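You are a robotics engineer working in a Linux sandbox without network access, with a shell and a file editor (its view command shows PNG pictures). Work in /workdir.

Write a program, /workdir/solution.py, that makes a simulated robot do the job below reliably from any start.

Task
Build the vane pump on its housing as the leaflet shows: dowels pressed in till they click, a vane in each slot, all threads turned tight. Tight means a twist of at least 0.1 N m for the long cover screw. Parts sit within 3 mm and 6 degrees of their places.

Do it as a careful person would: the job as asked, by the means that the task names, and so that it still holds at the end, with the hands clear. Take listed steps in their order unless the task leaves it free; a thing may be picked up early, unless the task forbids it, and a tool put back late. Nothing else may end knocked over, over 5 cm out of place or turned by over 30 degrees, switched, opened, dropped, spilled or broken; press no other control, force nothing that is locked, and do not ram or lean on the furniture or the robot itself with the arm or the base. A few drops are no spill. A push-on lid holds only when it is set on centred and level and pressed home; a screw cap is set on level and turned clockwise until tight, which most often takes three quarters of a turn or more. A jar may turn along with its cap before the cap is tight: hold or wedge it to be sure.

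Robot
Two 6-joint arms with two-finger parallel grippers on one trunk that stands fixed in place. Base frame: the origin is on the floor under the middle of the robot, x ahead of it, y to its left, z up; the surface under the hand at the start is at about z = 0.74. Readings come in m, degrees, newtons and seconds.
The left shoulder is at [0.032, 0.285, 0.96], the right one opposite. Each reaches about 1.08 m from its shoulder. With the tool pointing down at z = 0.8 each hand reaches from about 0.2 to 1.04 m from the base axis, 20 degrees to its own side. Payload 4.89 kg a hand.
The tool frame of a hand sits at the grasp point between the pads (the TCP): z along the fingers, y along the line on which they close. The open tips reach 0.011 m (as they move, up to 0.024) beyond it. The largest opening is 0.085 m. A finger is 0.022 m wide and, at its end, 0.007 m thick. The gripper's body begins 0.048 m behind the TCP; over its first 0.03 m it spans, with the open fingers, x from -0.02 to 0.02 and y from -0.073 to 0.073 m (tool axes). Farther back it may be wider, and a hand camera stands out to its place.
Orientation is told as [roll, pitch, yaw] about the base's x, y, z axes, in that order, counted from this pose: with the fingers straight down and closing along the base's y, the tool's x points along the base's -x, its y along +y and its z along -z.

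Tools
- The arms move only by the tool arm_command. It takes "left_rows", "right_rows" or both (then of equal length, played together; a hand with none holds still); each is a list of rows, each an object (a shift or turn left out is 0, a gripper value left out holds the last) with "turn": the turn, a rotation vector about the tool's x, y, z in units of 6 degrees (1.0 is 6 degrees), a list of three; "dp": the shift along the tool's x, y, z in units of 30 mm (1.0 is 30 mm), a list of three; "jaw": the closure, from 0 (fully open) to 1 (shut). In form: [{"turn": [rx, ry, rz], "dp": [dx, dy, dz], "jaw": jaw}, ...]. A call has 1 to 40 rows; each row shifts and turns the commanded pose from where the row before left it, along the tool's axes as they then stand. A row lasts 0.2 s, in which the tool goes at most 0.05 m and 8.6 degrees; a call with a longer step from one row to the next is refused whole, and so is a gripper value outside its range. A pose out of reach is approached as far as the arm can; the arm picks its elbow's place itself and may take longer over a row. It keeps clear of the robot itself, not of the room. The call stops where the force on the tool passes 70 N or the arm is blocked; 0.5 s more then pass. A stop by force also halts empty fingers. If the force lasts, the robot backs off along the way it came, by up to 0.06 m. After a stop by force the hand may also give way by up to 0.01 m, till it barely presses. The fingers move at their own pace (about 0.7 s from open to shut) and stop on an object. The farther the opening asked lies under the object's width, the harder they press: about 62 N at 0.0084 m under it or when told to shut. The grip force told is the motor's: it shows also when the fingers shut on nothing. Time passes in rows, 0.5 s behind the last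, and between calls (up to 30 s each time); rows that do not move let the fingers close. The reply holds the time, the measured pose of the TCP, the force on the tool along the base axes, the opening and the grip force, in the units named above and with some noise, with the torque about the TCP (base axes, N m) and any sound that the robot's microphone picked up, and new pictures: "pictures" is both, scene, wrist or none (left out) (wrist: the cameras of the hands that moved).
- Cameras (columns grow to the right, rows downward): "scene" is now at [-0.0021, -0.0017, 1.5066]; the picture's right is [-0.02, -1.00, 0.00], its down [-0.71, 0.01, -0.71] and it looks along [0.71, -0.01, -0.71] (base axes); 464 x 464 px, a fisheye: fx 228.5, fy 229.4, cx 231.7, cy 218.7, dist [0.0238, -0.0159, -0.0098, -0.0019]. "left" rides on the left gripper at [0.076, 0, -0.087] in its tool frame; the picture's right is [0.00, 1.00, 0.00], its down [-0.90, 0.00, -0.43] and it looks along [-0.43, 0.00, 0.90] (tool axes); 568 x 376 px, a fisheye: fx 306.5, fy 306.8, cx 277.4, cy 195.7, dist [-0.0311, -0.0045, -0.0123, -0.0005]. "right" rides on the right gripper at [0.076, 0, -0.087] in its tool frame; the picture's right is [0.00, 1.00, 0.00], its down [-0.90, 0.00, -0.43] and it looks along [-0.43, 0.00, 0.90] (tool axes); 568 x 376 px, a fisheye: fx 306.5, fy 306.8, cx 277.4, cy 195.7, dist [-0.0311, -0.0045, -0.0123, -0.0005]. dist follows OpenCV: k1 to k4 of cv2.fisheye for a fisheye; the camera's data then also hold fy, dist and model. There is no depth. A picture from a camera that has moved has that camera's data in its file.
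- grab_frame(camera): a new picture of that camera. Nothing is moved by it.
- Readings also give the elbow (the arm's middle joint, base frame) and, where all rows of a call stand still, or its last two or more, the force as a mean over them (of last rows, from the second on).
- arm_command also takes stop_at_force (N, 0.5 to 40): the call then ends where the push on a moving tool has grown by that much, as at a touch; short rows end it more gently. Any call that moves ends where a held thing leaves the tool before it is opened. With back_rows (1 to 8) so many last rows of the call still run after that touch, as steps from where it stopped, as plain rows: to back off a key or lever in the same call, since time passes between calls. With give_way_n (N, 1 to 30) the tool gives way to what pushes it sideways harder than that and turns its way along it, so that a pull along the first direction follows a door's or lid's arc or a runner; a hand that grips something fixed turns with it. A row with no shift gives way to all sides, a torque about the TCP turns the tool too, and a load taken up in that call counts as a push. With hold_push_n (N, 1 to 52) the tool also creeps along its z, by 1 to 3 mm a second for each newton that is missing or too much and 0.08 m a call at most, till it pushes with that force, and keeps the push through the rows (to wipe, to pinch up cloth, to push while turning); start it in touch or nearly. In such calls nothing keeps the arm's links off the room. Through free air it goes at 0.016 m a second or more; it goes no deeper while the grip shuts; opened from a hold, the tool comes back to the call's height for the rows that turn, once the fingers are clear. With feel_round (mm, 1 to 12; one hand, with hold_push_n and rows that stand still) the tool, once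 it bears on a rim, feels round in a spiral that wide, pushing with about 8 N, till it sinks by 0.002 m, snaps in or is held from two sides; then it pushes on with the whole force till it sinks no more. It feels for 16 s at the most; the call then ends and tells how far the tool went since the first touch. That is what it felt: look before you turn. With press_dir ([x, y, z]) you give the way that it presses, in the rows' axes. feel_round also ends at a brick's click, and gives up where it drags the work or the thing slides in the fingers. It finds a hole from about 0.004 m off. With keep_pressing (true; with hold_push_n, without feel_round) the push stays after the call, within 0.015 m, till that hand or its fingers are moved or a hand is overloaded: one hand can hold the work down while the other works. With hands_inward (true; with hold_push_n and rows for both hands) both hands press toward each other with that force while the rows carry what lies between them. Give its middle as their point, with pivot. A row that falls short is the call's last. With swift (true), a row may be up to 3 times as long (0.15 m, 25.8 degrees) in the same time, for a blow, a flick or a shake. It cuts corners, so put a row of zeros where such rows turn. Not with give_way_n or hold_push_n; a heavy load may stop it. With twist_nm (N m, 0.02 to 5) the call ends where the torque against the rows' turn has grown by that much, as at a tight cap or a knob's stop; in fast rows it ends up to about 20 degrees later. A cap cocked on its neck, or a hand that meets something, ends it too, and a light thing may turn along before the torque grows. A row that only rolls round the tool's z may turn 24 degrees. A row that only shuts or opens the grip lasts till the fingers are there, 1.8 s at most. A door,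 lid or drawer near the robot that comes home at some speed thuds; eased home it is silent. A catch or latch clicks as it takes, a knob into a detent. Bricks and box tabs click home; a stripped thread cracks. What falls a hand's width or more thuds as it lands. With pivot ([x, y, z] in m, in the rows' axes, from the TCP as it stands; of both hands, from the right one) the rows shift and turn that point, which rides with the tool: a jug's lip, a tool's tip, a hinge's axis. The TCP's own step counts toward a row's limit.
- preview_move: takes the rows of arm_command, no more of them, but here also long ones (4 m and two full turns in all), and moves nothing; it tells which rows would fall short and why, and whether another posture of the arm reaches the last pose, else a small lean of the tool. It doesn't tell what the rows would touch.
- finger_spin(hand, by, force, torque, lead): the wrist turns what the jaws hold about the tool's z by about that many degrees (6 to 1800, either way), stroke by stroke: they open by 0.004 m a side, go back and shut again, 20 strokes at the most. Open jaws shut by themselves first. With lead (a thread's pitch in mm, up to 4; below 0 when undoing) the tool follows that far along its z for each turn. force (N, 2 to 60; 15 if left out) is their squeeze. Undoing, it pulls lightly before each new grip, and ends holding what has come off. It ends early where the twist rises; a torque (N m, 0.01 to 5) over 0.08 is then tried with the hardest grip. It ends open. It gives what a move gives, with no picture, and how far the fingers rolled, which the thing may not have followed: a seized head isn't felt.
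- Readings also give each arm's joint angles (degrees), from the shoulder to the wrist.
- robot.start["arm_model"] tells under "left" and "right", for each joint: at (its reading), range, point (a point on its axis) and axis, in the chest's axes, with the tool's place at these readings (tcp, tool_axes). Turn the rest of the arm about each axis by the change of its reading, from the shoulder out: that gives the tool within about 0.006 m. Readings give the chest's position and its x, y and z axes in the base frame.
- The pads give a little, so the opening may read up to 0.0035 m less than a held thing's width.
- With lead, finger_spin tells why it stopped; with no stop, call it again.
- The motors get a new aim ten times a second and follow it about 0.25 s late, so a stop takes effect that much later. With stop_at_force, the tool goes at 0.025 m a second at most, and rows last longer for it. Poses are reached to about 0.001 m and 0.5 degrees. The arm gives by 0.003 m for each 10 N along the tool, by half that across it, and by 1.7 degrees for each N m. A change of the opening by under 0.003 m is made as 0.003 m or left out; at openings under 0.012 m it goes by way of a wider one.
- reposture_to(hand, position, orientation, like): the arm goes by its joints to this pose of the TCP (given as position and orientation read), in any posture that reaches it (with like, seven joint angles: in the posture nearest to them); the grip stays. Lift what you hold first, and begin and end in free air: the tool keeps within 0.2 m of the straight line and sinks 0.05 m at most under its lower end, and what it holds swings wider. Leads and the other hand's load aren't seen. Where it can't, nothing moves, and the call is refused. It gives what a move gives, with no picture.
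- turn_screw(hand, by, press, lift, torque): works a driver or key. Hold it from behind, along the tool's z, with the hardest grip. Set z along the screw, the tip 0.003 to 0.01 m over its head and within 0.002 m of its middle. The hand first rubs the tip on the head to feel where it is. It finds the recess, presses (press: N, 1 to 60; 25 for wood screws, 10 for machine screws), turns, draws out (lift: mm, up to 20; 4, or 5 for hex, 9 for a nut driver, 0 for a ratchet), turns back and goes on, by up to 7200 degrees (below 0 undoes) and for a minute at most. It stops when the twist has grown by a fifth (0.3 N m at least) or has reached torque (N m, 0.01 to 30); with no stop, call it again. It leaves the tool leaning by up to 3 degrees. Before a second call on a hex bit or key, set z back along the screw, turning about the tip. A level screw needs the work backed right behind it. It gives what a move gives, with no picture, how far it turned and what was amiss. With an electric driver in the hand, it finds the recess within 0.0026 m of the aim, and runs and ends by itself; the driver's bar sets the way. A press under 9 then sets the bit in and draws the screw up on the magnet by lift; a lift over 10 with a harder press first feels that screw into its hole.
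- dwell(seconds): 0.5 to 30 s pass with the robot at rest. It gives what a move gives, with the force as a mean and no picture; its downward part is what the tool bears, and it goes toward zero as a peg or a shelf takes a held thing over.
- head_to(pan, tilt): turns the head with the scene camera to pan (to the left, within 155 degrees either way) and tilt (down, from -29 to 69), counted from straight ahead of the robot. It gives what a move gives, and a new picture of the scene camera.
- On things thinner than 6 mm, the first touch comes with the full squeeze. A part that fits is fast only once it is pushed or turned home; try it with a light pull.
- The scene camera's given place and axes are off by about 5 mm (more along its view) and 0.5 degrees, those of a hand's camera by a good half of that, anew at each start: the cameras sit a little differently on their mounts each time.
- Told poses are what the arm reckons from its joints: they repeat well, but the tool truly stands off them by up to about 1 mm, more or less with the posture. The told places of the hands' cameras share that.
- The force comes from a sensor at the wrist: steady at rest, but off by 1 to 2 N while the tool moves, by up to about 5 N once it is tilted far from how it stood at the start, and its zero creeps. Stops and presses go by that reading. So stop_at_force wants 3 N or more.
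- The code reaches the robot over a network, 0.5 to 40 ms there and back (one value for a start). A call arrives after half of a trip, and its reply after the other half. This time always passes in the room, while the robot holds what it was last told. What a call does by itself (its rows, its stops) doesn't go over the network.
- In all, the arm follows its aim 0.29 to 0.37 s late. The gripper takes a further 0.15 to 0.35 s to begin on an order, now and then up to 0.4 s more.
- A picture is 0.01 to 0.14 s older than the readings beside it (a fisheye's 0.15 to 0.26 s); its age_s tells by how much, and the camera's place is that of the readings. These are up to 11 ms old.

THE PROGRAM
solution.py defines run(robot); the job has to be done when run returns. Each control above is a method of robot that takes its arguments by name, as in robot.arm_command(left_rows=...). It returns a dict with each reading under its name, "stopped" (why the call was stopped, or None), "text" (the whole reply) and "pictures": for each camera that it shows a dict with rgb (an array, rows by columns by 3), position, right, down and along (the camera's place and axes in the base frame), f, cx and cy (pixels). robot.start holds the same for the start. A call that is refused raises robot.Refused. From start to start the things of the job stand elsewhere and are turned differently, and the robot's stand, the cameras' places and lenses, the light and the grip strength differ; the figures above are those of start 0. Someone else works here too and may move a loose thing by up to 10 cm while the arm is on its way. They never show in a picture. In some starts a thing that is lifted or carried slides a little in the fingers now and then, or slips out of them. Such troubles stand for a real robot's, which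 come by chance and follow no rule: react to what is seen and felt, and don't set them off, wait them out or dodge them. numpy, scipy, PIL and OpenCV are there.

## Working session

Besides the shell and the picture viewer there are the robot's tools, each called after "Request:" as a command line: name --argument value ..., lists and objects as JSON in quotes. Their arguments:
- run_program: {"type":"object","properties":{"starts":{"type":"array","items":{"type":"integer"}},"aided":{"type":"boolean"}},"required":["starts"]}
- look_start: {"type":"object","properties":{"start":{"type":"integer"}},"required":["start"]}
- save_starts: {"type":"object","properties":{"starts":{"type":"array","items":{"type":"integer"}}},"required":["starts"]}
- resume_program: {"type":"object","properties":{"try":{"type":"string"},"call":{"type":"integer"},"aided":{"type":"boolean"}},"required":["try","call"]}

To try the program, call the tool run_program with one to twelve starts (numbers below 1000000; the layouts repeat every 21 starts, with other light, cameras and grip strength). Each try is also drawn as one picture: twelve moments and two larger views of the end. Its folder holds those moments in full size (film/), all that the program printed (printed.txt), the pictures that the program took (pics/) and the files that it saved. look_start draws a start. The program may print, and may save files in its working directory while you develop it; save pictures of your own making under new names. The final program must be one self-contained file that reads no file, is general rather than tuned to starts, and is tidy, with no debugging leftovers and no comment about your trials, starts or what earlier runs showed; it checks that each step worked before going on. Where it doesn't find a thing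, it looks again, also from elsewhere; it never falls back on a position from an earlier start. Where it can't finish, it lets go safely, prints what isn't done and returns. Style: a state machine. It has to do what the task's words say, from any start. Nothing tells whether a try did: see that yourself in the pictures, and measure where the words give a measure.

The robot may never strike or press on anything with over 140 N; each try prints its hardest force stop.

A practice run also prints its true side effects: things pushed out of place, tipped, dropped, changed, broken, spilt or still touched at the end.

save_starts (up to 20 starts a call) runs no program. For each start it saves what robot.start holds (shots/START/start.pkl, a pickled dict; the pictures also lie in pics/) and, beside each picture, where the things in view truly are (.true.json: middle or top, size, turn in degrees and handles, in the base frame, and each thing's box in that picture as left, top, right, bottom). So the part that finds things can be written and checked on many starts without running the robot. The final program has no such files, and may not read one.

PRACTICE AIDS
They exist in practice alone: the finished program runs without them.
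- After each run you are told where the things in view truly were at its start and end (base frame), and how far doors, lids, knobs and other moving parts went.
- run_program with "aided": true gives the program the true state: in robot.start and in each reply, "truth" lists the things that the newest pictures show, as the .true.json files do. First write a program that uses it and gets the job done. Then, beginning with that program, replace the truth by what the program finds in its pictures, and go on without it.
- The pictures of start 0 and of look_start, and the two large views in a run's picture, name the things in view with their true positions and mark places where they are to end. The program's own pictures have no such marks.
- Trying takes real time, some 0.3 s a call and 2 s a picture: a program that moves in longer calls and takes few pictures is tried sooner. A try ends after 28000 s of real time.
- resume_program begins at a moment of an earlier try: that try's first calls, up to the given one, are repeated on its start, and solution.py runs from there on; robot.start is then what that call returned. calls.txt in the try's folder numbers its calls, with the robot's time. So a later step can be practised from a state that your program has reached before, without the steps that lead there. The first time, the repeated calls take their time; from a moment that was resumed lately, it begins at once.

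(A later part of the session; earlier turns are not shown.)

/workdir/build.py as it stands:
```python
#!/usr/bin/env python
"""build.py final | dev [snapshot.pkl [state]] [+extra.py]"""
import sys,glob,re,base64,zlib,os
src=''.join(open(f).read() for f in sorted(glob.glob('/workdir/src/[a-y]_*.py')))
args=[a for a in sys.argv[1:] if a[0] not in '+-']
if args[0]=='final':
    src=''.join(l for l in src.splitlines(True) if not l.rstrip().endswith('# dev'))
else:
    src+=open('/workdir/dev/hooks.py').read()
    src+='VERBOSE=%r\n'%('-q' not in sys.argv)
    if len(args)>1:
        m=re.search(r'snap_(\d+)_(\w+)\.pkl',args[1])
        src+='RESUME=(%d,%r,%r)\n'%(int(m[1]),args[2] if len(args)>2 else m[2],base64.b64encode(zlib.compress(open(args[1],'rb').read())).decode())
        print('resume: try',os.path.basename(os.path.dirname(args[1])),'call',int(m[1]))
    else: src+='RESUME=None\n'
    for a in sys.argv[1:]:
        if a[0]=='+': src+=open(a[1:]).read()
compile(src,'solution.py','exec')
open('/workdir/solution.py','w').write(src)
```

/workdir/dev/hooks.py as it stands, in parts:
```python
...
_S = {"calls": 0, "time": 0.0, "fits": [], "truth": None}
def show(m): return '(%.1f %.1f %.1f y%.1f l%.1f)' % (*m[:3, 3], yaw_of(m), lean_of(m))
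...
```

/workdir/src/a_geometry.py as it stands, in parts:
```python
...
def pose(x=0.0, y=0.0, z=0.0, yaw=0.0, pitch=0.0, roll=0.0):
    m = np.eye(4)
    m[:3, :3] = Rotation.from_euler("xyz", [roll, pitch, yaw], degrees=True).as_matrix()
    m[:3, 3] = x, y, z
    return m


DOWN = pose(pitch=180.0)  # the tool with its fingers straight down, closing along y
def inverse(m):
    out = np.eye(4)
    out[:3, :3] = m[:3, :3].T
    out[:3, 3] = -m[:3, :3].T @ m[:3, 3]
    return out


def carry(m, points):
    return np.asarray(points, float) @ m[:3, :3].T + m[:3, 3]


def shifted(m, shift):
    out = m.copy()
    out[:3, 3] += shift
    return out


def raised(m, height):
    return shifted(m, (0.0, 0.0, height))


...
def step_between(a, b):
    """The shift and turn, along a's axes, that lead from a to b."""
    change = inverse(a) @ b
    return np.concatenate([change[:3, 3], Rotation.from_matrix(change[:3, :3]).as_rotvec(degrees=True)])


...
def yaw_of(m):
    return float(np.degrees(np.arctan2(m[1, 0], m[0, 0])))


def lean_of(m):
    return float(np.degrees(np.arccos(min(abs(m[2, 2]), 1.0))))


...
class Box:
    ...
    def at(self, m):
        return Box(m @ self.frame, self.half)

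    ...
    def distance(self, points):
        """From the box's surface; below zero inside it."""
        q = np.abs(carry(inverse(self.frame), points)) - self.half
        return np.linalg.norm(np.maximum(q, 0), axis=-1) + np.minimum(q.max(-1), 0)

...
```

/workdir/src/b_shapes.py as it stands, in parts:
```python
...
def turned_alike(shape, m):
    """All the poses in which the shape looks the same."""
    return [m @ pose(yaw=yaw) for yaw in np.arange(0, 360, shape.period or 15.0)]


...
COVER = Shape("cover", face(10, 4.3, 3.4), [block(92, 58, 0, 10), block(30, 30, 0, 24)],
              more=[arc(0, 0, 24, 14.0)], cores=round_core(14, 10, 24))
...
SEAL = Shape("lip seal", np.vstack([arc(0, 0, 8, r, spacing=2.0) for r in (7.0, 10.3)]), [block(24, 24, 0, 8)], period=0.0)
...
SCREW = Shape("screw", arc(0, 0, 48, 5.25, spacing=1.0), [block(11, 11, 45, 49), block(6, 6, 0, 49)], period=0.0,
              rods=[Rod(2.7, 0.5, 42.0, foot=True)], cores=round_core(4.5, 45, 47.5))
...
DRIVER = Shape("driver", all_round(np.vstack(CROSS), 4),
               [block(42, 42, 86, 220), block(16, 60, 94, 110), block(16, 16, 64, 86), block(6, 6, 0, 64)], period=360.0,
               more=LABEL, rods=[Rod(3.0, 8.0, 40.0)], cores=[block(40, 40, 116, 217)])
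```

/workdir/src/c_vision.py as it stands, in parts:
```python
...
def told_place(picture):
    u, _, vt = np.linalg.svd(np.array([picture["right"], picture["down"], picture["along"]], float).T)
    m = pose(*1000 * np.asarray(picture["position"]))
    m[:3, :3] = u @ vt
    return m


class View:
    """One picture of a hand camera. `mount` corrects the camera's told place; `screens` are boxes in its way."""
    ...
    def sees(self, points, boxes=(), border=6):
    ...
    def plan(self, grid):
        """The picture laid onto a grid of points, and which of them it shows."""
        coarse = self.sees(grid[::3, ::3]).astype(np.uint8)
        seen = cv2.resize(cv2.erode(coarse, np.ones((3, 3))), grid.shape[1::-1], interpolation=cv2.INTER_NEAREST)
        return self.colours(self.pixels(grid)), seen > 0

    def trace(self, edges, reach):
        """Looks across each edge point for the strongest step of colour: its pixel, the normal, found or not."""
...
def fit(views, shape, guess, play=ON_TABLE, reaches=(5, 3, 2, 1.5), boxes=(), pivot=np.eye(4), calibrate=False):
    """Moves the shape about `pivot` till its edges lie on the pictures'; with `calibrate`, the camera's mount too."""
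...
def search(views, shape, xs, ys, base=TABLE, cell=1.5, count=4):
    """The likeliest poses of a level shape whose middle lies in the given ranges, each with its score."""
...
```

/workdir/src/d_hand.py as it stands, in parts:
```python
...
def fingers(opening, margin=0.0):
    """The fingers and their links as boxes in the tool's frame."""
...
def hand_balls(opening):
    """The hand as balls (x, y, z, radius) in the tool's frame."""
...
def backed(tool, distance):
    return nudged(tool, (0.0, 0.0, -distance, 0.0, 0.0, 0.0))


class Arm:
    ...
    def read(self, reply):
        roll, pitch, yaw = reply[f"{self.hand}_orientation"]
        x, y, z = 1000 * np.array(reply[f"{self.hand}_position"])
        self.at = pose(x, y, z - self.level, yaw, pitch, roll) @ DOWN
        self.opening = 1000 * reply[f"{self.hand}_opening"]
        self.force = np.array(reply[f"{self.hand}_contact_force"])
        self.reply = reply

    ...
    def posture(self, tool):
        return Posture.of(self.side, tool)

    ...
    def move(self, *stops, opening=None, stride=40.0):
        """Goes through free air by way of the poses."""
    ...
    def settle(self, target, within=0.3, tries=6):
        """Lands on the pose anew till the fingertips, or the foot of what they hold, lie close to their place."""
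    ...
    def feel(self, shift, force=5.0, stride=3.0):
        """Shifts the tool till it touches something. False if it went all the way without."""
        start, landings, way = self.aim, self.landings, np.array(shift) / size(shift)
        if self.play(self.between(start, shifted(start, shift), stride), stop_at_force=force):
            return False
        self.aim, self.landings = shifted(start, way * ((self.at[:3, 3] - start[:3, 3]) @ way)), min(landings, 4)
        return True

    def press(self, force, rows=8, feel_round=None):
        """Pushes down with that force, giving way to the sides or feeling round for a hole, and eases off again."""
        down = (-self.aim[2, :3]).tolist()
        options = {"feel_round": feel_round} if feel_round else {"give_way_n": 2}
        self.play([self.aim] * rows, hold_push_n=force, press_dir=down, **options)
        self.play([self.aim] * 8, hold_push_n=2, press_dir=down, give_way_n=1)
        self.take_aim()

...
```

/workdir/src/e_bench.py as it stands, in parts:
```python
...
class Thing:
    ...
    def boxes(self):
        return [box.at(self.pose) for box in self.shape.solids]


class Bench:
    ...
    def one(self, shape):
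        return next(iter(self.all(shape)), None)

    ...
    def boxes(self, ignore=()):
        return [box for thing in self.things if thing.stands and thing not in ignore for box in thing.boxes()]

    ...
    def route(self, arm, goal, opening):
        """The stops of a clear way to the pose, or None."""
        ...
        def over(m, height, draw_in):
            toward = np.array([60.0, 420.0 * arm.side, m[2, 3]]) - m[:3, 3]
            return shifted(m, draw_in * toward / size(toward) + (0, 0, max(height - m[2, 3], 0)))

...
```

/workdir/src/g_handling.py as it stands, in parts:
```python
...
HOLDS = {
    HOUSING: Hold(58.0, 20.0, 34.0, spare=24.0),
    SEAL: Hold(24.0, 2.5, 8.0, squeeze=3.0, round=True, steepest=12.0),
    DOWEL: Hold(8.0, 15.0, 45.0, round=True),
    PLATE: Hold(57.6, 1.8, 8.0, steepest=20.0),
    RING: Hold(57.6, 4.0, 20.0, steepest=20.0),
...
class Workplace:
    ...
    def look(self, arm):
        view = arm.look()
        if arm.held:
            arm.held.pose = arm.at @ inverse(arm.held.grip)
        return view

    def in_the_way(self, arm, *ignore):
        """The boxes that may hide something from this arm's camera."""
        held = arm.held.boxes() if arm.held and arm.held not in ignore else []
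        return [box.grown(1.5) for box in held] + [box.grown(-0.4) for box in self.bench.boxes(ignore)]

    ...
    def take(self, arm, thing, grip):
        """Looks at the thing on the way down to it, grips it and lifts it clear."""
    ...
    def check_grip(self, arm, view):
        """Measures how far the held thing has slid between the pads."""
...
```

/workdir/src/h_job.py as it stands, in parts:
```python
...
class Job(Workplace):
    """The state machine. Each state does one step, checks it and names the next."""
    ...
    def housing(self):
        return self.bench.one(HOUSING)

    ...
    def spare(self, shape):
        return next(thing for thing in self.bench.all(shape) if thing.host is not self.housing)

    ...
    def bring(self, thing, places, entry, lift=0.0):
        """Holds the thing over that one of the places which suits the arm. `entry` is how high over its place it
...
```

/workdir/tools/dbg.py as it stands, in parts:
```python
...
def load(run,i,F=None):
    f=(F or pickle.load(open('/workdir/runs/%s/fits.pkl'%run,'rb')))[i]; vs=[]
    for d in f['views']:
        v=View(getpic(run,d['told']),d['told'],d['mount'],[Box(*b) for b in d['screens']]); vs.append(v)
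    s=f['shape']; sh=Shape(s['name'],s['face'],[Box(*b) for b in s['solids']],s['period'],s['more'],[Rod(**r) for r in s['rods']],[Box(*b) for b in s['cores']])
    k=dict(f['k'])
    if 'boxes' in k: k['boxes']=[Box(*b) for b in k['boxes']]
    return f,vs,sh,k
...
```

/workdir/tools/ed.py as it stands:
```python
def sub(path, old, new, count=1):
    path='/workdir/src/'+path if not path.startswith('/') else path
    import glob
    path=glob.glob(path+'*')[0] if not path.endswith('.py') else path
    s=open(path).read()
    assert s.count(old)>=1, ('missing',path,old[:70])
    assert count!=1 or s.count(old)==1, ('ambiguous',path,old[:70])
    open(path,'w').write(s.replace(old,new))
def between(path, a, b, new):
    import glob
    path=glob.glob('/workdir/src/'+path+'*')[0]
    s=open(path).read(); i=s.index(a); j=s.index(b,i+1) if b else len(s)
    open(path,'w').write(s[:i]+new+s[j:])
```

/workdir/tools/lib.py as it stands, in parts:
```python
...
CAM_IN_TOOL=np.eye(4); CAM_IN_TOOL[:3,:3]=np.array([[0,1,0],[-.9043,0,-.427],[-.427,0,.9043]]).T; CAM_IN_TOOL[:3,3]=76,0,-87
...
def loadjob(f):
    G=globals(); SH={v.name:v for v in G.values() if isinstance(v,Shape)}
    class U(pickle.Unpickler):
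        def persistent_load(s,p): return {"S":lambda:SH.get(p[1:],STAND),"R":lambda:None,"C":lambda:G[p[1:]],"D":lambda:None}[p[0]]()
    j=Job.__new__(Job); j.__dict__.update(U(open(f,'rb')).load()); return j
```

```bash
cd /workdir; sed -n '/== set_seal/,/== recover/p' runs/033_start9/log.txt | cut -c1-150 | head -42; grep -A3 "LOST" runs/033_start9/log.txt | head -4 | cut -c1-220;  grep -A1 "LOST" runs/033_start17/log.txt | grep -oE "'centre[^}]*tilt': [0-9]+" 
```

```text
  86 #33  == set_seal  t=168 cpu=32
  86 #33     plan left take (772.2 107.4 766.8 y-20.0 l0.0) put (740.4 -50.5 798.8 y-20.1 l0.0)
  88 #34     locate lip seal (772.9 106.8 740.0 y0.0 l0.0) moved [ 0.71 -0.53  0.  ] sup 1.00 seen 1.00
  90 #35     locate lip seal (773.3 107.0 740.0 y0.0 l0.0) moved [0.32 0.13 0.  ] sup 1.00 seen 1.00
  90 #35     settle 0 miss 0.09 [ 0.1   0.11  0.    0.1  -0.1   0.1 ]
  92 #35     gripped lip seal opening 23.2 14.7 N off [ 0.39  0.    0.7   0.   -0.1   0.  ] F [-0.1  0.1  0.1]
  95 #36     pump [-0.06 -0.12 -0.06] sup 0.92 seen 0.96
  95 #41     in hand lip seal [-0.17  0.06  1.14  0.1   0.29 -0.  ] 1.00 0.92 of [1.   1.   0.43 0.49 0.53]
  97 #46     in hand lip seal [-0.46  0.07  1.91  0.24  0.7  -0.  ] 1.00 0.92 of [0.96 1.   0.4  0.3  0.36]
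  97 #46     ?? SLID
 100 #46     settle 2 miss 0.18 [ 0.13 -0.15  0.3  -0.06  0.   -0.03]
 101 #46     over [ 0.12 -0.32  6.3  -0.04  0.02  0.03] F [0.2 0.  2.7] open 23.2
 102 #46     ?? HELD lip seal off(tool) [ 1.8  0.2 -1.7] tilt 1 dyaw 0
 104 #46  == press_seal  t=194 cpu=33
 106 #46     ?? MOVED lip seal by [-0.  1.  6.] at [0.74, -0.05, 0.776] yaw -156.0 tilt 15
 106 #47     pump [-0.17 -0.    0.03] sup 0.91 seen 0.91
 106 #48     seal [0.88 0.01 7.49 0.   0.   0.  ] 0.89
 108 #48     settle 0 miss 0.60 [-0.46 -0.33  0.9   0.1  -0.   -0.04]
 109 #48     tips over [ 0.16 -0.64 -0.7 ] [0.2 0.3 1. ]
 112 #48     settle 0 miss 0.21 [-0.15  0.18 -0.1   0.1  -0.   -0.03]
 113 #48     tips over [-0.16  0.14  9.1 ] [0.  0.5 1.1]
 114 #48        [arm_command] None the left tool went since the first touch: [0.0001, 0.0041, -0.0024]
 117 #48     tips over [-1.66  5.9   5.28] [ 0.2 -0.2  3.3]
 118 #48        [arm_command] None the left tool went since the first touch: [-0.0004, -0.0006, -0.0019]
 121 #48     tips over [-3.67  6.38  3.38] [ 0.7 -0.3  0.7]
 122 #48        [arm_command] None the left tool went since the first touch: [-0.0003, -0.0006, -0.0011]
 125 #48     tips over [-5.22  7.35  2.08] [0.9 0.  2.9]
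 126 #48  !! press_seal: the lip seal does not go home
 126 #48  == recover  t=283 cpu=33
 284 #114    ?? LOST rotor at (1013.8 345.2 785.2 y41.4 l0.0)
 284 #114 == lost  t=600 cpu=53
 287 #114    ?? MOVED rotor by [ 27.  25. -50.] at [1.041, 0.37, 0.761] yaw -47.0 tilt 90
 287 #114    ?? [{'name': 'slotted rotor', 'centre': [1.041, 0.37, 0.761], 'size': [0.041, 0.042, 0.051], 'yaw': -47.0, 'tilt': 90, 'foot_top_z': [0.732, 0.79]}]
```

```bash
cd /workdir; sed -n '/== calibrate/,/== press_seal/p' runs/033_start5/log.txt | grep -vE " of \[.*\]$|^ *[0-9]+ #[0-9]+ +[a-z' ]+ \([0-9]" | cut -c1-190 | head -60; sed -n '/== tighten/,/== recover/p' runs/033_start15/log.txt | cut -c1-150 | head -8
```

```text
  28 #8   == calibrate  t=38 cpu=23
  45 #18     left on port plate first [-0.94  0.48  6.32 -0.27 -0.19 -0.16] support 1.0 views 8
  47 #18     settle 0 miss 0.58 [-0.41  0.41  0.13  0.1  -0.1   0.05]
  48 #18     tips over [-0.38  0.03 -3.83] [-0.3  0.5  0.4]
  49 #18  !! calibrate: the port plate is not under the fingers
  49 #18  == recover  t=94 cpu=24
  49 #18  == survey  t=94 cpu=24
  76 #18  == take_stock  t=132 cpu=24
  76 #27     driver votes 6.5 at 910 -468 [0.38]
  76 #27  == calibrate  t=132 cpu=41
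  93 #37     left on port plate first [-0.94 -0.11  6.46 -0.42 -0.18 -0.14] support 1.0 views 8
  95 #37     settle 0 miss 0.18 [-0.02  0.26 -0.07  0.2  -0.   -0.12]
  96 #37     tips over [ 0.   -0.05 -0.43] [0.1 0.1 0.4]
  97 #38     left mount [-0.94 -0.3   6.86 -0.42 -0.18 -0.13] level -0.43 (765.3 305.6 740.0 y162.9 l0.0) support 1.00
  97 #38        [0.01 0.03] [-0.06  0.03] [0.12 0.09] [-0.02 -0.12] [-0.02 -0.05] [-0.18  0.02] [-0.08 -0.09] [0.31 0.18]
 115 #48     right on cover first [-3.25  1.37  4.36  0.02 -0.   -0.51] support 0.9792817679558011 views 8
 117 #48     settle 0 miss 0.19 [-0.16  0.07  0.03 -0.1  -0.    0.05]
 118 #48     tips over [ 0.01 -0.05 -0.63] [-0.6  0.1  1.1]
 119 #49     right mount [-3.26  1.09  4.92  0.02 -0.   -0.51] level -0.63 (772.0 -159.7 740.0 y86.8 l0.1) support 0.98
 119 #49        [0.09 0.4 ] [0.12 0.24] [-0.11  0.13] [ 0.05 -0.05] [-0.08 -0.05] [ 0.04 -0.46] [ 0.06 -0.01] [ 0.03 -0.02]
 119 #49  == move_housing  t=221 cpu=47
 119 #49     spots [(25, '(720.0 -20.0 740.0 y90.0 l0.0)'), (28, '(730.0 -20.0 740.0 y90.0 l0.0)')] ['rotor']
 125 #51     settle 0 miss 0.23 [ 0.19 -0.05  0.92 -0.1   0.1   0.15]
 127 #51     gripped rotor opening 11.5 49.5 N off [ 0.14  0.    0.42 -0.    0.1   0.  ] F [0.3 0.3 0.7]
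 133 #51  == move_housing  t=255 cpu=50
 133 #51     spots [(25, '(720.0 -20.0 740.0 y90.0 l0.0)'), (28, '(730.0 -20.0 740.0 y90.0 l0.0)')] []
 133 #51     drag left by [-40. 100.   0.] pitch 28 turn 45
 140 #52     ?? MOVED housing by [  3. -12.   0.] at [0.949, 0.099, 0.757] yaw -94.0 tilt 0
 140 #53  == move_housing  t=274 cpu=53
 140 #53     spots [(25, '(720.0 -20.0 740.0 y90.0 l0.0)'), (28, '(730.0 -20.0 740.0 y90.0 l0.0)')] []
 145 #55     settle 1 miss 0.49 [-0.32  0.37  0.12 -0.04  0.11 -0.1 ]
 147 #55     gripped housing opening 58.2 57.3 N off [ 0.01  0.    0.53 -0.    0.11 -0.  ] F [-3.   1.3  2.2]
 154 #56  == set_seal  t=299 cpu=55
 159 #58     settle 0 miss 0.23 [-0.15  0.1   0.09  0.03 -0.1  -0.25]
 161 #58     gripped lip seal opening 23.7 10.3 N off [ 0.04 -0.   -0.16  0.   -0.1  -0.  ] F [0.6 0.1 1.4]
 165 #58     ?? HELD lip seal off(tool) [ 1.7 -0.4 -1.4] tilt 0 dyaw 0
 172 #60     settle 1 miss 0.16 [ 0.11  0.05  0.1  -0.    0.1   0.  ]
 174 #60     gripped lip seal opening 23.7 16.0 N off [ 0.11  0.    0.3  -0.    0.1   0.  ] F [0.4 0.  0.7]
 177 #61     pump [ 0.41  0.14 -0.07] sup 0.88 seen 0.96
 180 #71     settle 0 miss 0.26 [ 0.04  0.21  0.5  -0.1   0.   -0.12]
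 181 #71     over [-0.33 -0.03  7.8   0.1   0.    0.12] F [0.4 0.  1.4] open 23.7
 184 #71  == press_seal  t=345 cpu=56
 424 #241 == tighten  t=719 cpu=38
 424 #241    plan right take (849.1 -468.9 948.6 y0.0 l0.0) put (665.1 -13.0 1030.6 y30.4 l0.0)
 426 #242    locate driver (851.8 -473.9 746.0 y6.7 l0.0) moved [ 2.79 -4.96  6.73] sup 0.88 seen 0.71
 428 #243    locate driver (851.7 -473.7 746.0 y6.0 l0.0) moved [-0.16  0.28 -0.71] sup 0.86 seen 0.71
 429 #243    settle 0 miss 0.44 [-0.18  0.33  0.51 -0.1  -0.1   0.12]
 431 #243    gripped driver opening 43.6 55.1 N off [-0.07  0.    0.31 -0.   -0.1   0.  ] F [0.6 2.1 1.1]
 433 #243 !! tighten: the driver is not between the fingers
 433 #243 == recover  t=733 cpu=38
```

```bash
cd /workdir; sed -n '/^ 167 /,/== recover/p' runs/033_start5/log.txt | cut -c1-170 | head -24;  grep -h "locate driver " runs/033_start*/log.txt | cut -c1-110; cd tools; python dbg.py 033_start15:242 033_start15:243 033_start5:72 033_start5:73 033_start9:48 033_start3:48 W=330 C=3
```

```text
 167 #58     plan left take (840.0 220.0 766.8 y0.0 l0.0) put (720.7 -19.4 798.8 y-29.7 l0.0)
 169 #59     locate lip seal (838.4 220.5 740.0 y-0.0 l0.0) moved [-1.58  0.53 -0.  ] sup 1.00 seen 1.00
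 171 #60     locate lip seal (838.6 220.4 740.0 y0.0 l0.0) moved [ 0.18 -0.08  0.  ] sup 1.00 seen 1.00
 172 #60     settle 1 miss 0.16 [ 0.11  0.05  0.1  -0.    0.1   0.  ]
 174 #60     gripped lip seal opening 23.7 16.0 N off [ 0.11  0.    0.3  -0.    0.1   0.  ] F [0.4 0.  0.7]
 177 #61     pump [ 0.41  0.14 -0.07] sup 0.88 seen 0.96
 177 #66     in hand lip seal [ 0.08  0.01 -0.82  0.   -0.49  0.  ] 0.98 1.00 of [0.98 0.34 0.4  0.49 0.28]
 179 #71     in hand lip seal [ 0.11  0.02 -0.74  0.01 -0.53  0.  ] 0.98 1.00 of [0.98 0.43 0.53 0.43 0.28]
 180 #71     settle 0 miss 0.26 [ 0.04  0.21  0.5  -0.1   0.   -0.12]
 181 #71     over [-0.33 -0.03  7.8   0.1   0.    0.12] F [0.4 0.  1.4] open 23.7
 184 #71  == press_seal  t=345 cpu=56
 186 #71     ?? MOVED lip seal by [-1. -0.  6.] at [0.72, -0.019, 0.776] yaw 173.0 tilt 13
 186 #72     pump [-0.11 -0.01 -0.08] sup 0.89 seen 0.96
 186 #73     seal [ 1.22 -1.02  7.5   0.    0.   -0.  ] 0.68
 188 #73     settle 0 miss 0.29 [-0.3   0.09  0.1  -0.1   0.1   0.1 ]
 189 #73     tips over [-0.01  0.02  0.3 ] [ 0.  -0.1  1.3]
 192 #73     settle 0 miss 0.60 [-0.42 -0.51  0.4  -0.1   0.1   0.07]
 193 #73     tips over [-0.19 -0.46  8.  ] [0.5 0.4 1.4]
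 194 #73        [arm_command] None the left tool went since the first touch: [-0.0024, 0.0011, -0.0002]
 197 #73     tips over [-3.69  0.74  7.03] [-0.3  1.4  3.3]
 198 #73        [arm_command] None the left tool went since the first touch: [-0.0004, -0.0002, -0.0006]
 201 #73     tips over [-5.94  1.74  6.23] [1.3 0.2 1.2]
 202 #73        [arm_command] None the left tool went since the first touch: [-0.0004, 0.0, -0.0007]
 205 #73     tips over [-8.28  2.28  4.34] [0.9 0.1 1.1]
 422 #244    locate driver (900.3 -471.4 746.0 y-1.4 l0.0) moved [ 0.66 -2.13 -1.39] sup 0.94 seen 0.71
 424 #245    locate driver (900.5 -471.2 746.1 y-1.3 l0.0) moved [0.21 0.27 0.11] sup 1.00 seen 0.71
 421 #244    locate driver (849.5 -471.8 746.0 y-2.0 l0.0) moved [ 0.73 -2.39 -1.97] sup 0.99 seen 0.71
 423 #245    locate driver (850.1 -471.8 746.0 y-1.9 l0.0) moved [0.59 0.05 0.1 ] sup 0.94 seen 0.71
 487 #275    locate driver (900.3 -371.3 746.1 y-1.6 l0.0) moved [ 0.09 -1.52 -1.63] sup 0.99 seen 0.71
 489 #276    locate driver (899.9 -371.1 746.0 y-1.5 l0.0) moved [-0.42  0.19  0.14] sup 0.86 seen 0.71
 489 #269    locate driver (849.5 -371.9 746.0 y-1.0 l0.0) moved [-0.22 -1.45 -1.  ] sup 1.00 seen 0.71
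 491 #270    locate driver (849.6 -371.9 746.0 y-1.0 l0.0) moved [ 0.11 -0.03 -0.03] sup 0.99 seen 0.71
 419 #247    locate driver (850.2 -469.9 746.0 y-1.5 l0.0) moved [-0.15 -1.6  -1.46] sup 1.00 seen 0.71
 421 #248    locate driver (850.0 -470.2 746.0 y-1.2 l0.0) moved [-0.23 -0.25  0.25] sup 1.00 seen 0.71
 426 #242    locate driver (851.8 -473.9 746.0 y6.7 l0.0) moved [ 2.79 -4.96  6.73] sup 0.88 seen 0.71
 428 #243    locate driver (851.7 -473.7 746.0 y6.0 l0.0) moved [-0.16  0.28 -0.71] sup 0.86 seen 0.71
 462 #248    locate driver (853.6 -473.7 746.0 y5.5 l0.0) moved [ 1.9  -0.26 -0.5 ] sup 0.79 seen 0.71
 464 #249    locate driver (853.8 -473.7 746.0 y6.9 l0.0) moved [ 0.18 -0.03  1.34] sup 0.73 seen 0.71
 436 #247    locate driver (849.9 -471.9 746.0 y-1.9 l0.0) moved [ 0.79 -1.28 -1.92] sup 0.95 seen 0.71
 438 #248    locate driver (850.2 -472.0 746.1 y-1.8 l0.0) moved [ 0.36 -0.09  0.15] sup 0.94 seen 0.71
 454 #267    locate driver (850.0 -371.5 746.0 y-0.9 l0.0) moved [ 0.9  -2.16 -0.94] sup 0.97 seen 0.71
 456 #268    locate driver (850.0 -371.5 746.1 y-1.6 l0.0) moved [-0.05 -0.02 -0.68] sup 0.99 seen 0.71
```

View /workdir/view/a.png

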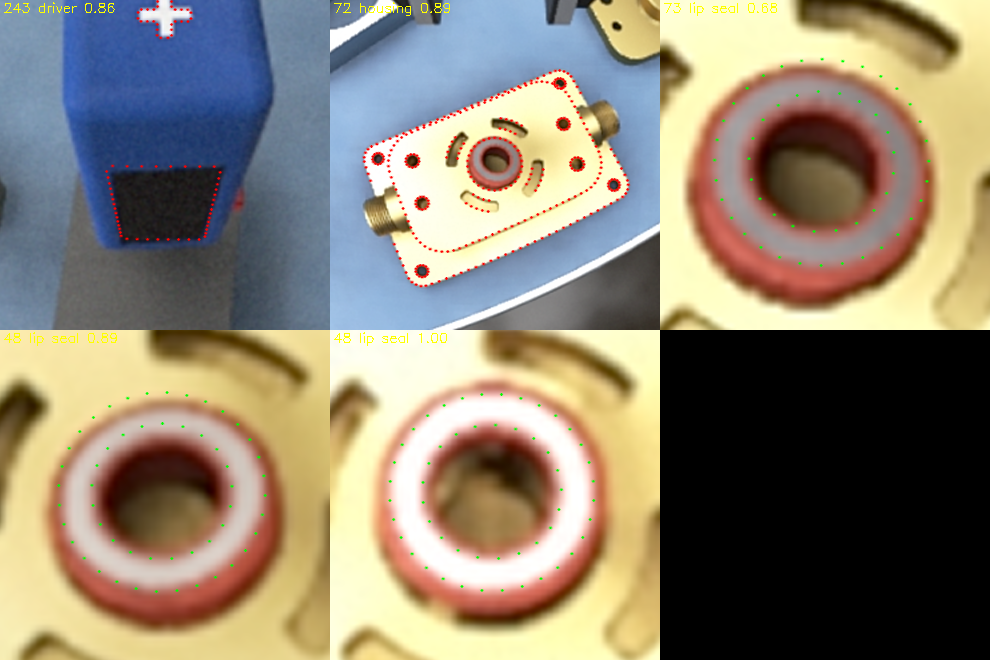

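```bash
cd /workdir/tools; cat > t22.py <<'E'
from dbg import *
import re
for s in (1,3,5,9,10,11,12,13,14,15,16,17):
    run='033_start%d'%s; F=pickle.load(open('/workdir/runs/%s/fits.pkl'%run,'rb')); log=open('/workdir/runs/%s/log.txt'%run).read()
    for mm in re.finditer(r'(\d+) #(\d+) +seal \[',log):
        f,vs,sh,k=load(run,int(mm[2]),F); t=re.search(r' %s #\d+ +\?\? MOVED lip seal by (.*?) at.*(tilt \d+)'%mm[1],log)
        g=f['guess']; piv=pose(0,0,4)
        m=fit(vs,SEAL,g,(3,3,1,15,15,.1),(4,3,2,1.5,1.5),pivot=piv); st=step_between(g,m.pose)
        print(s,t and (t[1],t[2]),'lean %.1f'%lean_of(m.pose),np.round(st,1),round(m.support,2))
E
python t22.py; cat > t23.py <<'E'
from dbg import *
import json
for run in ('033_start15','031_start6'):
    F=pickle.load(open('/workdir/runs/%s/fits.pkl'%run,'rb')); d=[f for f in F if f['shape']['name']=='driver'][0]; mount=d['views'][0]['mount']
    for fn in sorted(glob.glob('/workdir/runs/%s/pics/*right.json'%run)):
        p=json.load(open(fn)); p['rgb']=cv2.imread(fn[:-5]+'.png')[:,:,::-1].copy(); told=told_place(p); tool=told@inverse(CAM_IN_TOOL)
        v=View(p,told,mount,[b.at(tool) for b in fingers(40,1.5)]); g=pose(*d['guess'][:3,3]); 
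        if v.sees(carry(g,DRIVER.edges[:,:3]),[c.at(g) for c in DRIVER.cores]).mean()<0.25: continue
        m=max((fit([v],DRIVER,g@pose(yaw=y),(3,3,.3,.1,.1,5),(4,3,2,1.5)) for y in (0,8,-8)),key=lambda m:m.support)
        print(run,fn[-14:-5],np.round(tool[:3,3]),show(m.pose),round(m.support,2),round(m.seen,2))
E
python t23.py | head -50; sed -n '/== set_cover/,/== tighten/p' ../runs/033_start15/log.txt | grep -E "plan|==|gripped" | cut -c1-150
```

```text
1 None lean 1.5 [-0.2  0.3 -0.   0.3  1.5  0. ] 1.0
3 ('[2. 1. 8.]', 'tilt 3') lean 0.8 [ 0.  -0.2 -0.2  0.8  0.2  0. ] 1.0
5 ('[-1. -0.  6.]', 'tilt 13') lean 7.5 [-0.7  0.1  0.   3.2  6.8  0. ] 0.66
5 ('[-1. -0.  5.]', 'tilt 18') lean 2.9 [-0.1 -0.2  0.  -0.1  2.9  0. ] 0.87
9 ('[-0.  1.  6.]', 'tilt 15') lean 11.9 [-1.   0.9  0.   8.   8.7 -0. ] 0.98
9 ('[ 1. -0.  5.]', 'tilt 20') lean 23.1 [ -1.3  -1.8   0.1 -16.3  16.4  -0. ] 1.0
10 ('[-1.  1.  8.]', 'tilt 1') lean 1.3 [-0.   0.2  0.1 -1.3  0.2 -0. ] 1.0
11 ('[-0. -0.  8.]', 'tilt 3') lean 4.6 [-0.4  0.1 -0.1 -0.4  4.6 -0. ] 1.0
12 ('[-1. -1.  8.]', 'tilt 2') lean 2.4 [ 0.1  0.1 -0.   1.1  2.1 -0. ] 1.0
13 None lean 1.0 [ 0.2 -0.1  0.   0.5  0.9 -0. ] 1.0
14 ('[-0. -0.  8.]', 'tilt 1') lean 3.0 [-0.2  0.2 -0.   0.5  3.   0. ] 1.0
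15 ('[-0. -0.  8.]', 'tilt 2') lean 4.4 [-0.7 -0.  -0.1 -0.9  4.3  0. ] 1.0
16 ('[-1.  1.  8.]', 'tilt 2') lean 3.0 [-0.2 -0.4  0.  -2.3  1.9  0. ] 1.0
17 ('[ 0. -1.  8.]', 'tilt 2') lean 2.3 [-0.2  0.3 -0.   0.7  2.2 -0. ] 1.0
033_start15 020_right [ 755. -400. 1045.] (849.2 -471.7 746.0 y-0.9 l0.0) 0.44 0.52
033_start15 022_right [ 756. -240. 1046.] (848.2 -471.5 745.9 y-2.7 l0.0) 0.64 1.0
033_start15 029_right [ 870. -240. 1064.] (848.4 -474.4 746.0 y11.3 l0.0) 0.56 0.68
033_start15 032_right [ 869. -400. 1065.] (849.8 -473.9 746.0 y-4.2 l0.0) 0.69 0.88
033_start15 472_right [ 850. -468. 1020.] (851.7 -473.8 746.0 y6.4 l0.0) 0.75 0.9
033_start15 474_right [ 851. -473.  997.] (851.1 -473.4 746.0 y6.7 l0.0) 0.69 0.96
033_start15 496_right [ 706. -469. 1045.] (851.9 -474.0 746.0 y5.7 l0.0) 0.71 1.0
033_start15 498_right [ 706. -309. 1045.] (851.1 -474.8 746.0 y12.9 l0.0) 0.53 0.68
033_start15 500_right [ 706. -149. 1044.] (851.0 -472.8 746.0 y7.5 l0.0) 0.64 0.89
033_start15 504_right [ 820. -310. 1064.] (852.2 -473.2 746.0 y8.4 l0.0) 0.58 1.0
033_start15 506_right [ 819. -470. 1064.] (853.3 -473.4 746.0 y6.6 l0.0) 0.65 1.0
033_start15 509_right [ 851. -473. 1017.] (852.8 -473.5 746.0 y6.3 l0.0) 0.67 0.92
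033_start15 511_right [ 853. -474.  996.] (852.1 -473.9 746.0 y6.2 l0.0) 0.55 0.96
033_start15 535_right [ 853. -469. 1031.] (853.3 -476.6 746.0 y7.9 l0.0) 0.31 0.81
033_start15 547_right [ 851. -468.  949.] (849.9 -473.3 746.0 y7.7 l0.0) 0.23 1.0
033_start15 559_right [ 851. -469.  949.] (850.3 -473.5 746.0 y-9.9 l0.0) 0.24 1.0
033_start15 570_right [ 851. -469.  949.] (850.1 -473.4 746.0 y8.4 l0.0) 0.23 1.0
033_start15 578_right [ 851. -469.  949.] (849.8 -474.2 746.0 y8.1 l0.0) 0.23 1.0
033_start15 585_right [ 851. -469.  949.] (850.3 -473.6 746.0 y8.3 l0.0) 0.23 1.0
033_start15 594_right [ 851. -468. 1002.] (853.8 -473.0 746.0 y13.6 l0.0) 0.21 0.93
033_start15 600_right [ 851. -468. 1030.] (851.9 -476.1 746.0 y8.7 l0.0) 0.28 0.82
033_start15 606_right [ 851. -469.  949.] (852.6 -473.6 746.0 y-9.2 l0.0) 0.21 1.0
033_start15 614_right [ 850. -469.  949.] (852.2 -473.0 746.0 y-9.3 l0.0) 0.21 1.0
033_start15 622_right [ 852. -470.  949.] (849.7 -472.7 746.0 y-6.9 l0.0) 0.43 1.0
033_start15 631_right [ 852. -469.  949.] (849.4 -474.8 746.0 y0.4 l0.0) 0.25 1.0
033_start15 642_right [ 850. -470.  948.] (849.5 -474.2 746.0 y9.1 l0.0) 0.25 1.0
033_start15 650_right [ 851. -470.  949.] (850.1 -474.3 746.0 y7.5 l0.0) 0.21 1.0
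033_start15 657_right [ 852. -468. 1003.] (851.7 -475.0 746.0 y8.1 l0.0) 0.15 0.89
033_start15 664_right [ 850. -468. 1031.] (852.3 -476.1 746.0 y9.0 l0.0) 0.25 0.85
033_start15 670_right [ 850. -469.  949.] (852.2 -473.5 746.0 y-9.5 l0.0) 0.23 1.0
033_start15 679_right [ 851. -469.  948.] (849.7 -473.6 746.0 y7.4 l0.0) 0.23 1.0
033_start15 689_right [ 851. -469.  949.] (850.0 -473.9 746.0 y8.0 l0.0) 0.24 1.0
033_start15 697_right [ 851. -469.  949.] (850.0 -475.0 746.0 y1.2 l0.0) 0.23 1.0
033_start15 704_right [ 850. -468.  949.] (850.7 -472.5 746.0 y-9.5 l0.0) 0.2 1.0
033_start15 712_right [ 853. -469. 1003.] (853.3 -473.6 746.0 y11.7 l0.0) 0.17 0.89
033_start15 721_right [ 851. -469.  948.] (850.0 -473.4 746.0 y7.7 l0.0) 0.22 1.0
033_start15 727_right [ 851. -468. 1030.] (851.8 -475.8 746.0 y9.8 l0.0) 0.22 0.81
033_start15 733_right [ 850. -469.  949.] (852.0 -473.1 746.0 y-9.7 l0.0) 0.22 1.0
033_start15 742_right [ 849. -469.  949.] (851.7 -473.3 746.0 y-9.7 l0.0) 0.21 1.0
033_start15 751_right [ 850. -471.  949.] (851.9 -473.8 746.0 y-6.5 l0.0) 0.2 1.0
033_start15 761_right [ 851. -469.  949.] (850.0 -473.4 746.0 y8.7 l0.0) 0.25 1.0
033_start15 770_right [ 851. -469.  948.] (851.4 -473.3 746.0 y-10.0 l0.0) 0.19 1.0
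033_start15 778_right [ 851. -469. 1002.] (853.1 -474.2 746.0 y11.1 l0.0) 0.17 0.92
033_start15 785_right [ 851. -468.  949.] (849.9 -474.2 746.0 y0.2 l0.0) 0.22 1.0
033_start15 791_right [ 851. -468. 1030.] (853.5 -475.2 746.0 y11.0 l0.0) 0.26 0.84
033_start15 794_right [ 852. -468. 1002.] (853.0 -473.4 746.0 y12.0 l0.0) 0.15 0.91
033_start15 802_right [ 851. -469.  949.] (851.2 -473.3 746.0 y-10.0 l0.0) 0.21 1.0
033_start15 810_right [ 851. -469.  949.] (852.0 -473.8 746.0 y-9.7 l0.0) 0.21 1.0
033_start15 820_right [ 851. -468.  949.] (850.1 -473.2 746.0 y8.0 l0.0) 0.22 1.0
033_start15 828_right [ 851. -471.  949.] (848.9 -472.9 746.0 y-7.2 l0.0) 0.41 1.0
 362 #201 == set_cover  t=613 cpu=37
 362 #201    plan right take (987.4 -332.1 764.1 y-65.8 l18.0) put (669.7 -56.4 826.1 y90.4 l18.0)
 370 #203    gripped cover opening 58.0 53.4 N off [ 0.71  0.    0.4   0.   -0.   -0.  ] F [ 0.2 -0.4  0.5]
 384 #215 == set_screw  t=650 cpu=37
 384 #215    plan right take (868.7 -329.6 810.6 y-8.0 l0.0) put (665.4 -13.0 840.6 y50.1 l0.0)
 392 #217    gripped screw opening 10.8 54.7 N off [ 0.39  0.    0.21 -0.   -0.1  -0.  ] F [0.  0.4 0.6]
 403 #228 == set_screw  t=683 cpu=38
 403 #228    plan right take (870.1 -369.7 810.6 y-10.0 l0.0) put (673.8 -87.4 840.6 y50.2 l0.0)
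 410 #230    gripped screw opening 10.8 54.7 N off [ 0.61  0.   -0.19  0.   -0.2   0.  ] F [0.3 0.7 0.9]
 424 #241 == tighten  t=719 cpu=38
```

```bash
cd /workdir/tools; ls ../runs/033_start15/snap* | xargs -n1 basename | tr '\n' ' '; cat > t24.py <<'E'
from lib import *
def gaps(j,arm,tool,op):
    d=j.bench.one(DRIVER); hb=hand_balls(op); B=np.vstack([np.c_[carry(tool,hb[:,:3]),hb[:,3]],arm.posture(tool).balls])
    g=np.min([b.distance(B[:,:3]) for b in d.boxes()],0)-B[:,3]; i=g.argmin(); return round(g[i],1),('hand',hb[i].round()) if i<len(hb) else ('arm',i-len(hb),B[i].round())
for f,sh in (('033_start15/snap_0362_set_cover.pkl',COVER),('033_start15/snap_0384_set_screw.pkl',SCREW),('033_start15/snap_0403_set_screw.pkl',SCREW),('031_start6/snap_0319_set_cover.pkl',COVER),('031_start6/snap_0350_set_cover.pkl',COVER)):
    j=loadjob('../runs/'+f); t=j.spare(sh)
    goals=[j.housing.pose@m for m in turned_alike(sh,pose(0,0,62) if sh is COVER else pose(37,4,34))]
    arm,grip,goal=j.plan(t,goals,HOLDS[sh].steepest); take=t.pose@grip; op=HOLDS[sh].width+HOLDS[sh].spare
    print(f,arm.hand,show(take@DOWN),[gaps(j,arm,m,op) for m in (backed(take,70),take,raised(take,45))])
    st=j.bench.route(arm,backed(take,70),op); way=[m for a,b in zip([arm.aim]+st,st) for m in arm.between(a,b,12,6)]
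    print('   route',len(st),min((gaps(j,arm,m,op) for m in way),key=lambda g:g[0]))
E
python t24.py; grep -E "plan|==" ../runs/031_start6/log.txt | tail -16 | cut -c1-130
```

```text
snap_0000_survey.pkl snap_0028_calibrate.pkl snap_0028_take_stock.pkl snap_0074_move_housing.pkl snap_0088_set_seal.pkl snap_0108_press_seal.pkl snap_0122_set_dowel.pkl snap_0146_set_dowel.pkl snap_0167_press_dowel.pkl snap_0177_set_plate.pkl snap_0197_set_ring.pkl snap_0219_set_rotor.pkl snap_0238_set_vane.pkl snap_0263_set_vane.pkl snap_0284_set_vane.pkl snap_0303_set_vane.pkl snap_0325_set_vane.pkl snap_0342_set_vane.pkl snap_0362_set_cover.pkl snap_0384_set_screw.pkl snap_0403_set_screw.pkl snap_0424_tighten.pkl snap_0433_recover.pkl snap_0433_survey.pkl snap_0460_take_stock.pkl snap_0460_tighten.pkl snap_0476_tighten.pkl snap_0484_finish.pkl snap_0546_recover.pkl snap_0607_recover.pkl snap_0668_recover.pkl snap_0730_recover.pkl snap_0771_survey.pkl snap_0798_done.pkl snap_0798_finish.pkl snap_0798_take_stock.pkl 033_start15/snap_0362_set_cover.pkl right (987.4 -332.1 764.1 y-65.8 l18.0) [(np.float64(60.0), ('arm', np.int64(7), array([ 855., -376., 1049.,   50.]))), (np.float64(6.9), ('arm', np.int64(7), array([ 861., -393.,  982.,   50.]))), (np.float64(31.7), ('arm', np.int64(7), array([ 861., -393., 1027.,   50.])))]
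   route 1 (np.float64(60.0), ('arm', np.int64(7), array([ 855., -376., 1049.,   50.])))
033_start15/snap_0384_set_screw.pkl right (868.7 -329.6 810.6 y-8.0 l0.0) [(np.float64(48.6), ('hand', array([  0., -48., -72.,  22.]))), (np.float64(45.3), ('hand', array([  0., -48., -72.,  22.]))), (np.float64(48.6), ('hand', array([  0., -48., -72.,  22.])))]
   route 1 (np.float64(48.6), ('hand', array([  0., -48., -72.,  22.])))
033_start15/snap_0403_set_screw.pkl right (870.1 -369.7 810.6 y-10.0 l0.0) [(np.float64(8.7), ('hand', array([  0., -48., -72.,  22.]))), (np.float64(8.7), ('hand', array([  0., -48., -72.,  22.]))), (np.float64(8.7), ('hand', array([  0., -48., -72.,  22.])))]
   route 1 (np.float64(8.7), ('hand', array([  0., -48., -72.,  22.])))
031_start6/snap_0319_set_cover.pkl right (821.4 -320.0 761.7 y3.2 l0.0) [(np.float64(37.1), ('hand', array([  0., -56., -72.,  22.]))), (np.float64(37.1), ('hand', array([  0., -56., -72.,  22.]))), (np.float64(37.1), ('hand', array([  0., -56., -72.,  22.])))]
   route 1 (np.float64(37.1), ('hand', array([  0., -56., -72.,  22.])))
031_start6/snap_0350_set_cover.pkl right (815.9 -242.6 761.7 y-0.4 l0.0) [(np.float64(96.3), ('hand', array([  0., -56., -72.,  22.]))), (np.float64(96.3), ('hand', array([  0., -56., -72.,  22.]))), (np.float64(96.3), ('hand', array([  0., -56., -72.,  22.])))]
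   route 1 (np.float64(95.7), ('hand', array([  0., -56., -72.,  22.])))
 350 #109 == set_cover  t=641 cpu=63
 350 #109    plan right take (815.9 -242.6 761.7 y-0.4 l0.0) put (710.8 -101.3 823.7 y89.9 l0.0)
 372 #115 == set_screw  t=696 cpu=64
 372 #115    plan right take (918.9 -279.8 810.6 y10.0 l0.0) put (707.0 -64.1 840.6 y54.9 l0.0)
 391 #120 == set_screw  t=732 cpu=64
 391 #120    plan right take (920.3 -320.1 810.6 y-10.0 l0.0) put (715.1 -138.0 840.6 y49.9 l0.0)
 406 #125 == tighten  t=760 cpu=65
 406 #125    plan right take (900.3 -419.2 948.6 y0.0 l0.0) put (706.6 -63.8 1030.6 y15.2 l0.0)
 415 #127 == recover  t=775 cpu=65
 415 #127 == survey  t=775 cpu=65
 442 #127 == take_stock  t=810 cpu=65
 442 #131 == tighten  t=810 cpu=83
 442 #131    plan right take (899.9 -419.4 948.6 y5.7 l0.0) put (706.6 -64.0 1030.6 y14.7 l0.0)
 458 #136 == tighten  t=880 cpu=83
 465 #139 == finish  t=914 cpu=84
 477 #141 == done  t=944 cpu=84
```

```bash
cd /workdir; grep -h -A8 "== press_seal" runs/033_start*/log.txt runs/031_start*/log.txt | grep "tips over" | awk 'NR%2==0' | cut -c1-70 | tr '\n' ' ' | sed 's/tips over//g; s/#[0-9]*//g; s/  */ /g'; echo; cd tools; python - <<'E'
from ed import *
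between('g_','    def check_grip','    @staticmethod\n    def over','''    def check_grip(self, arm, view):
        """Notes it if the held thing has slid down between the pads."""
        thing = arm.held
        boxes = self.in_the_way(arm, thing)
        drops = np.arange(0, 14, 2.0)
        matches = [fit([view], thing.shape, raised(thing.pose, -drop), (0.3, 0.3, 1.0, 0.3, 0.3, 0.3), (2, 1.5), boxes)
                   for drop in drops]
        best = max(matches, key=lambda match: match.support)
        slide = thing.pose[2, 3] - best.pose[2, 3]
        trace(f"   in hand {thing.shape.name} {slide:.1f} {best.seen:.2f} of {np.round([m.support for m in matches], 2)}")  # dev
        if slide > 3.0 and best.support > max(matches[0].support + 0.25, 0.6) and best.seen > 0.2:
            trace("   ?? SLID")  # dev
            thing.pose, thing.grip = best.pose, inverse(best.pose) @ arm.at

''')
E
cd ..; cat > dev/x6.py <<'E'
def _truth(self, arm, name):
    arm.look(); return [(t["centre"], t["tilt"]) for t in _S["truth"] if t["name"] == name]
def _exp(self):
    seal = self.spare(SEAL)
    arm, place = self.bring(seal, turned_alike(SEAL, pose(0, 0, 26)), 8.0, lift=6.0)
    goal = self.housing.pose @ place; grip = seal.grip
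    for off, force in (((1.3, 0), 0), ((1.3, 0), 12), ((-1.3, 0), 12), ((0, 1.3), 12), ((0, 0), 12), ((0, 0), 20)):
        arm.settle(raised(shifted(goal, (*off, 0)), 11) @ grip)
        arm.feel((0, 0, -5.5), force=3.5, stride=0.7)
        trace(f"-- off {off} force {force}"); self.over(arm, goal)
        if force:
            arm.press(force); self.over(arm, goal)
        arm.held = None; at = arm.aim
        arm.grip(34); arm.move(raised(arm.aim, 40))
        v = arm.look(); m = fit([v], SEAL, raised(goal, 7), (3,3,1,15,15,.1), (4,3,2,1.5,1.5), pivot=pose(0,0,4))
        trace(f"   seen {np.round(step_between(goal, m.pose), 1)} {m.support:.2f} truth {_truth(self, arm, 'lip seal')}")
        arm.settle(pose(*m.pose[:2, 3], goal[2, 3] + 7) @ pose(yaw=yaw_of(goal)) @ grip)
        arm.grip(21); trace(f"   regrip {arm.opening:.1f} {arm.reply[arm.hand + '_gripper_force']}")
        arm.move(raised(arm.aim, 20), stride=3.0); trace(f"   lifted {arm.opening:.1f} {_truth(self, arm, 'lip seal')}")
        arm.held = seal
        v = self.look(arm); m = fit([v], SEAL, seal.pose, (3,3,.5,5,5,.1), (4,3,2,1.5,1.5), pivot=pose(0,0,4)); trace(f"   in hand {np.round(step_between(seal.pose, m.pose), 1)}")
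    return "done"
Job.exp = _exp
E
./build.py dev runs/033_start9/snap_0086_set_seal.pkl exp +dev/x6.py
```

```text
 115 [ 0.17 -0.18 6.2 ] [0. 0. 0.1] 111 [0.53 0.29 0. ] [-0.3 0.3 0.7] 105 [-0.73 -0.58 0.2 ] [ 1.2 -0.2 0.6] 162 [-0.22 0.05 -0.2 ] [ 0.2 -0.4 0.5] 125 [-0.12 0.12 -0.2 ] [0.9 0.4 0.9] 133 [-3.11 0.01 0.21] [ 0.6 -0.3 3.3] 114 [0.46 0.01 6.9 ] [ 0.4 -0.2 0.2] 117 [-0.22 -0.28 8.1 ] [0.1 0.2 0.6] 121 [0.21 0.42 7.9 ] [0.1 0.8 0.6] 102 [ 0.12 -0.14 8.1 ] [-0.3 -0.2 1.1] 117 [ 0.96 -0.18 8.1 ] [-0.6 0.3 0.8] 193 [-0.19 -0.46 8. ] [0.5 0.4 1.4] 243 [ 0.2 -0.41 8.2 ] [-0.3 0.7 0.8] 113 [-0.16 0.14 9.1 ] [0. 0.5 1.1] 163 [ 0.15 -0.46 8.9 ] [0.7 0.1 0.6] 162 [ 0.23 -0.83 7.3 ] [ 1. -0.3 -0.4] 154 [-0.06 -0.59 8. ] [ 0.5 -0.8 1.1] 112 [ 0.48 -0.43 7. ] [-0.5 -0.1 0.4] 97 [ 0.29 -0.01 0. ] [-0.4 -0.3 0.7] 105 [-3.63 1.7 -0.2 ] [-0.5 -0.4 2.8] 111 [-0.13 -0.32 6.1 ] [-0.3 -0.4 0.4] 123 [ 0.64 -0.17 7.1 ] [ 0.1 0.4 -0.9] 
resume: try 033_start9 call 86
```

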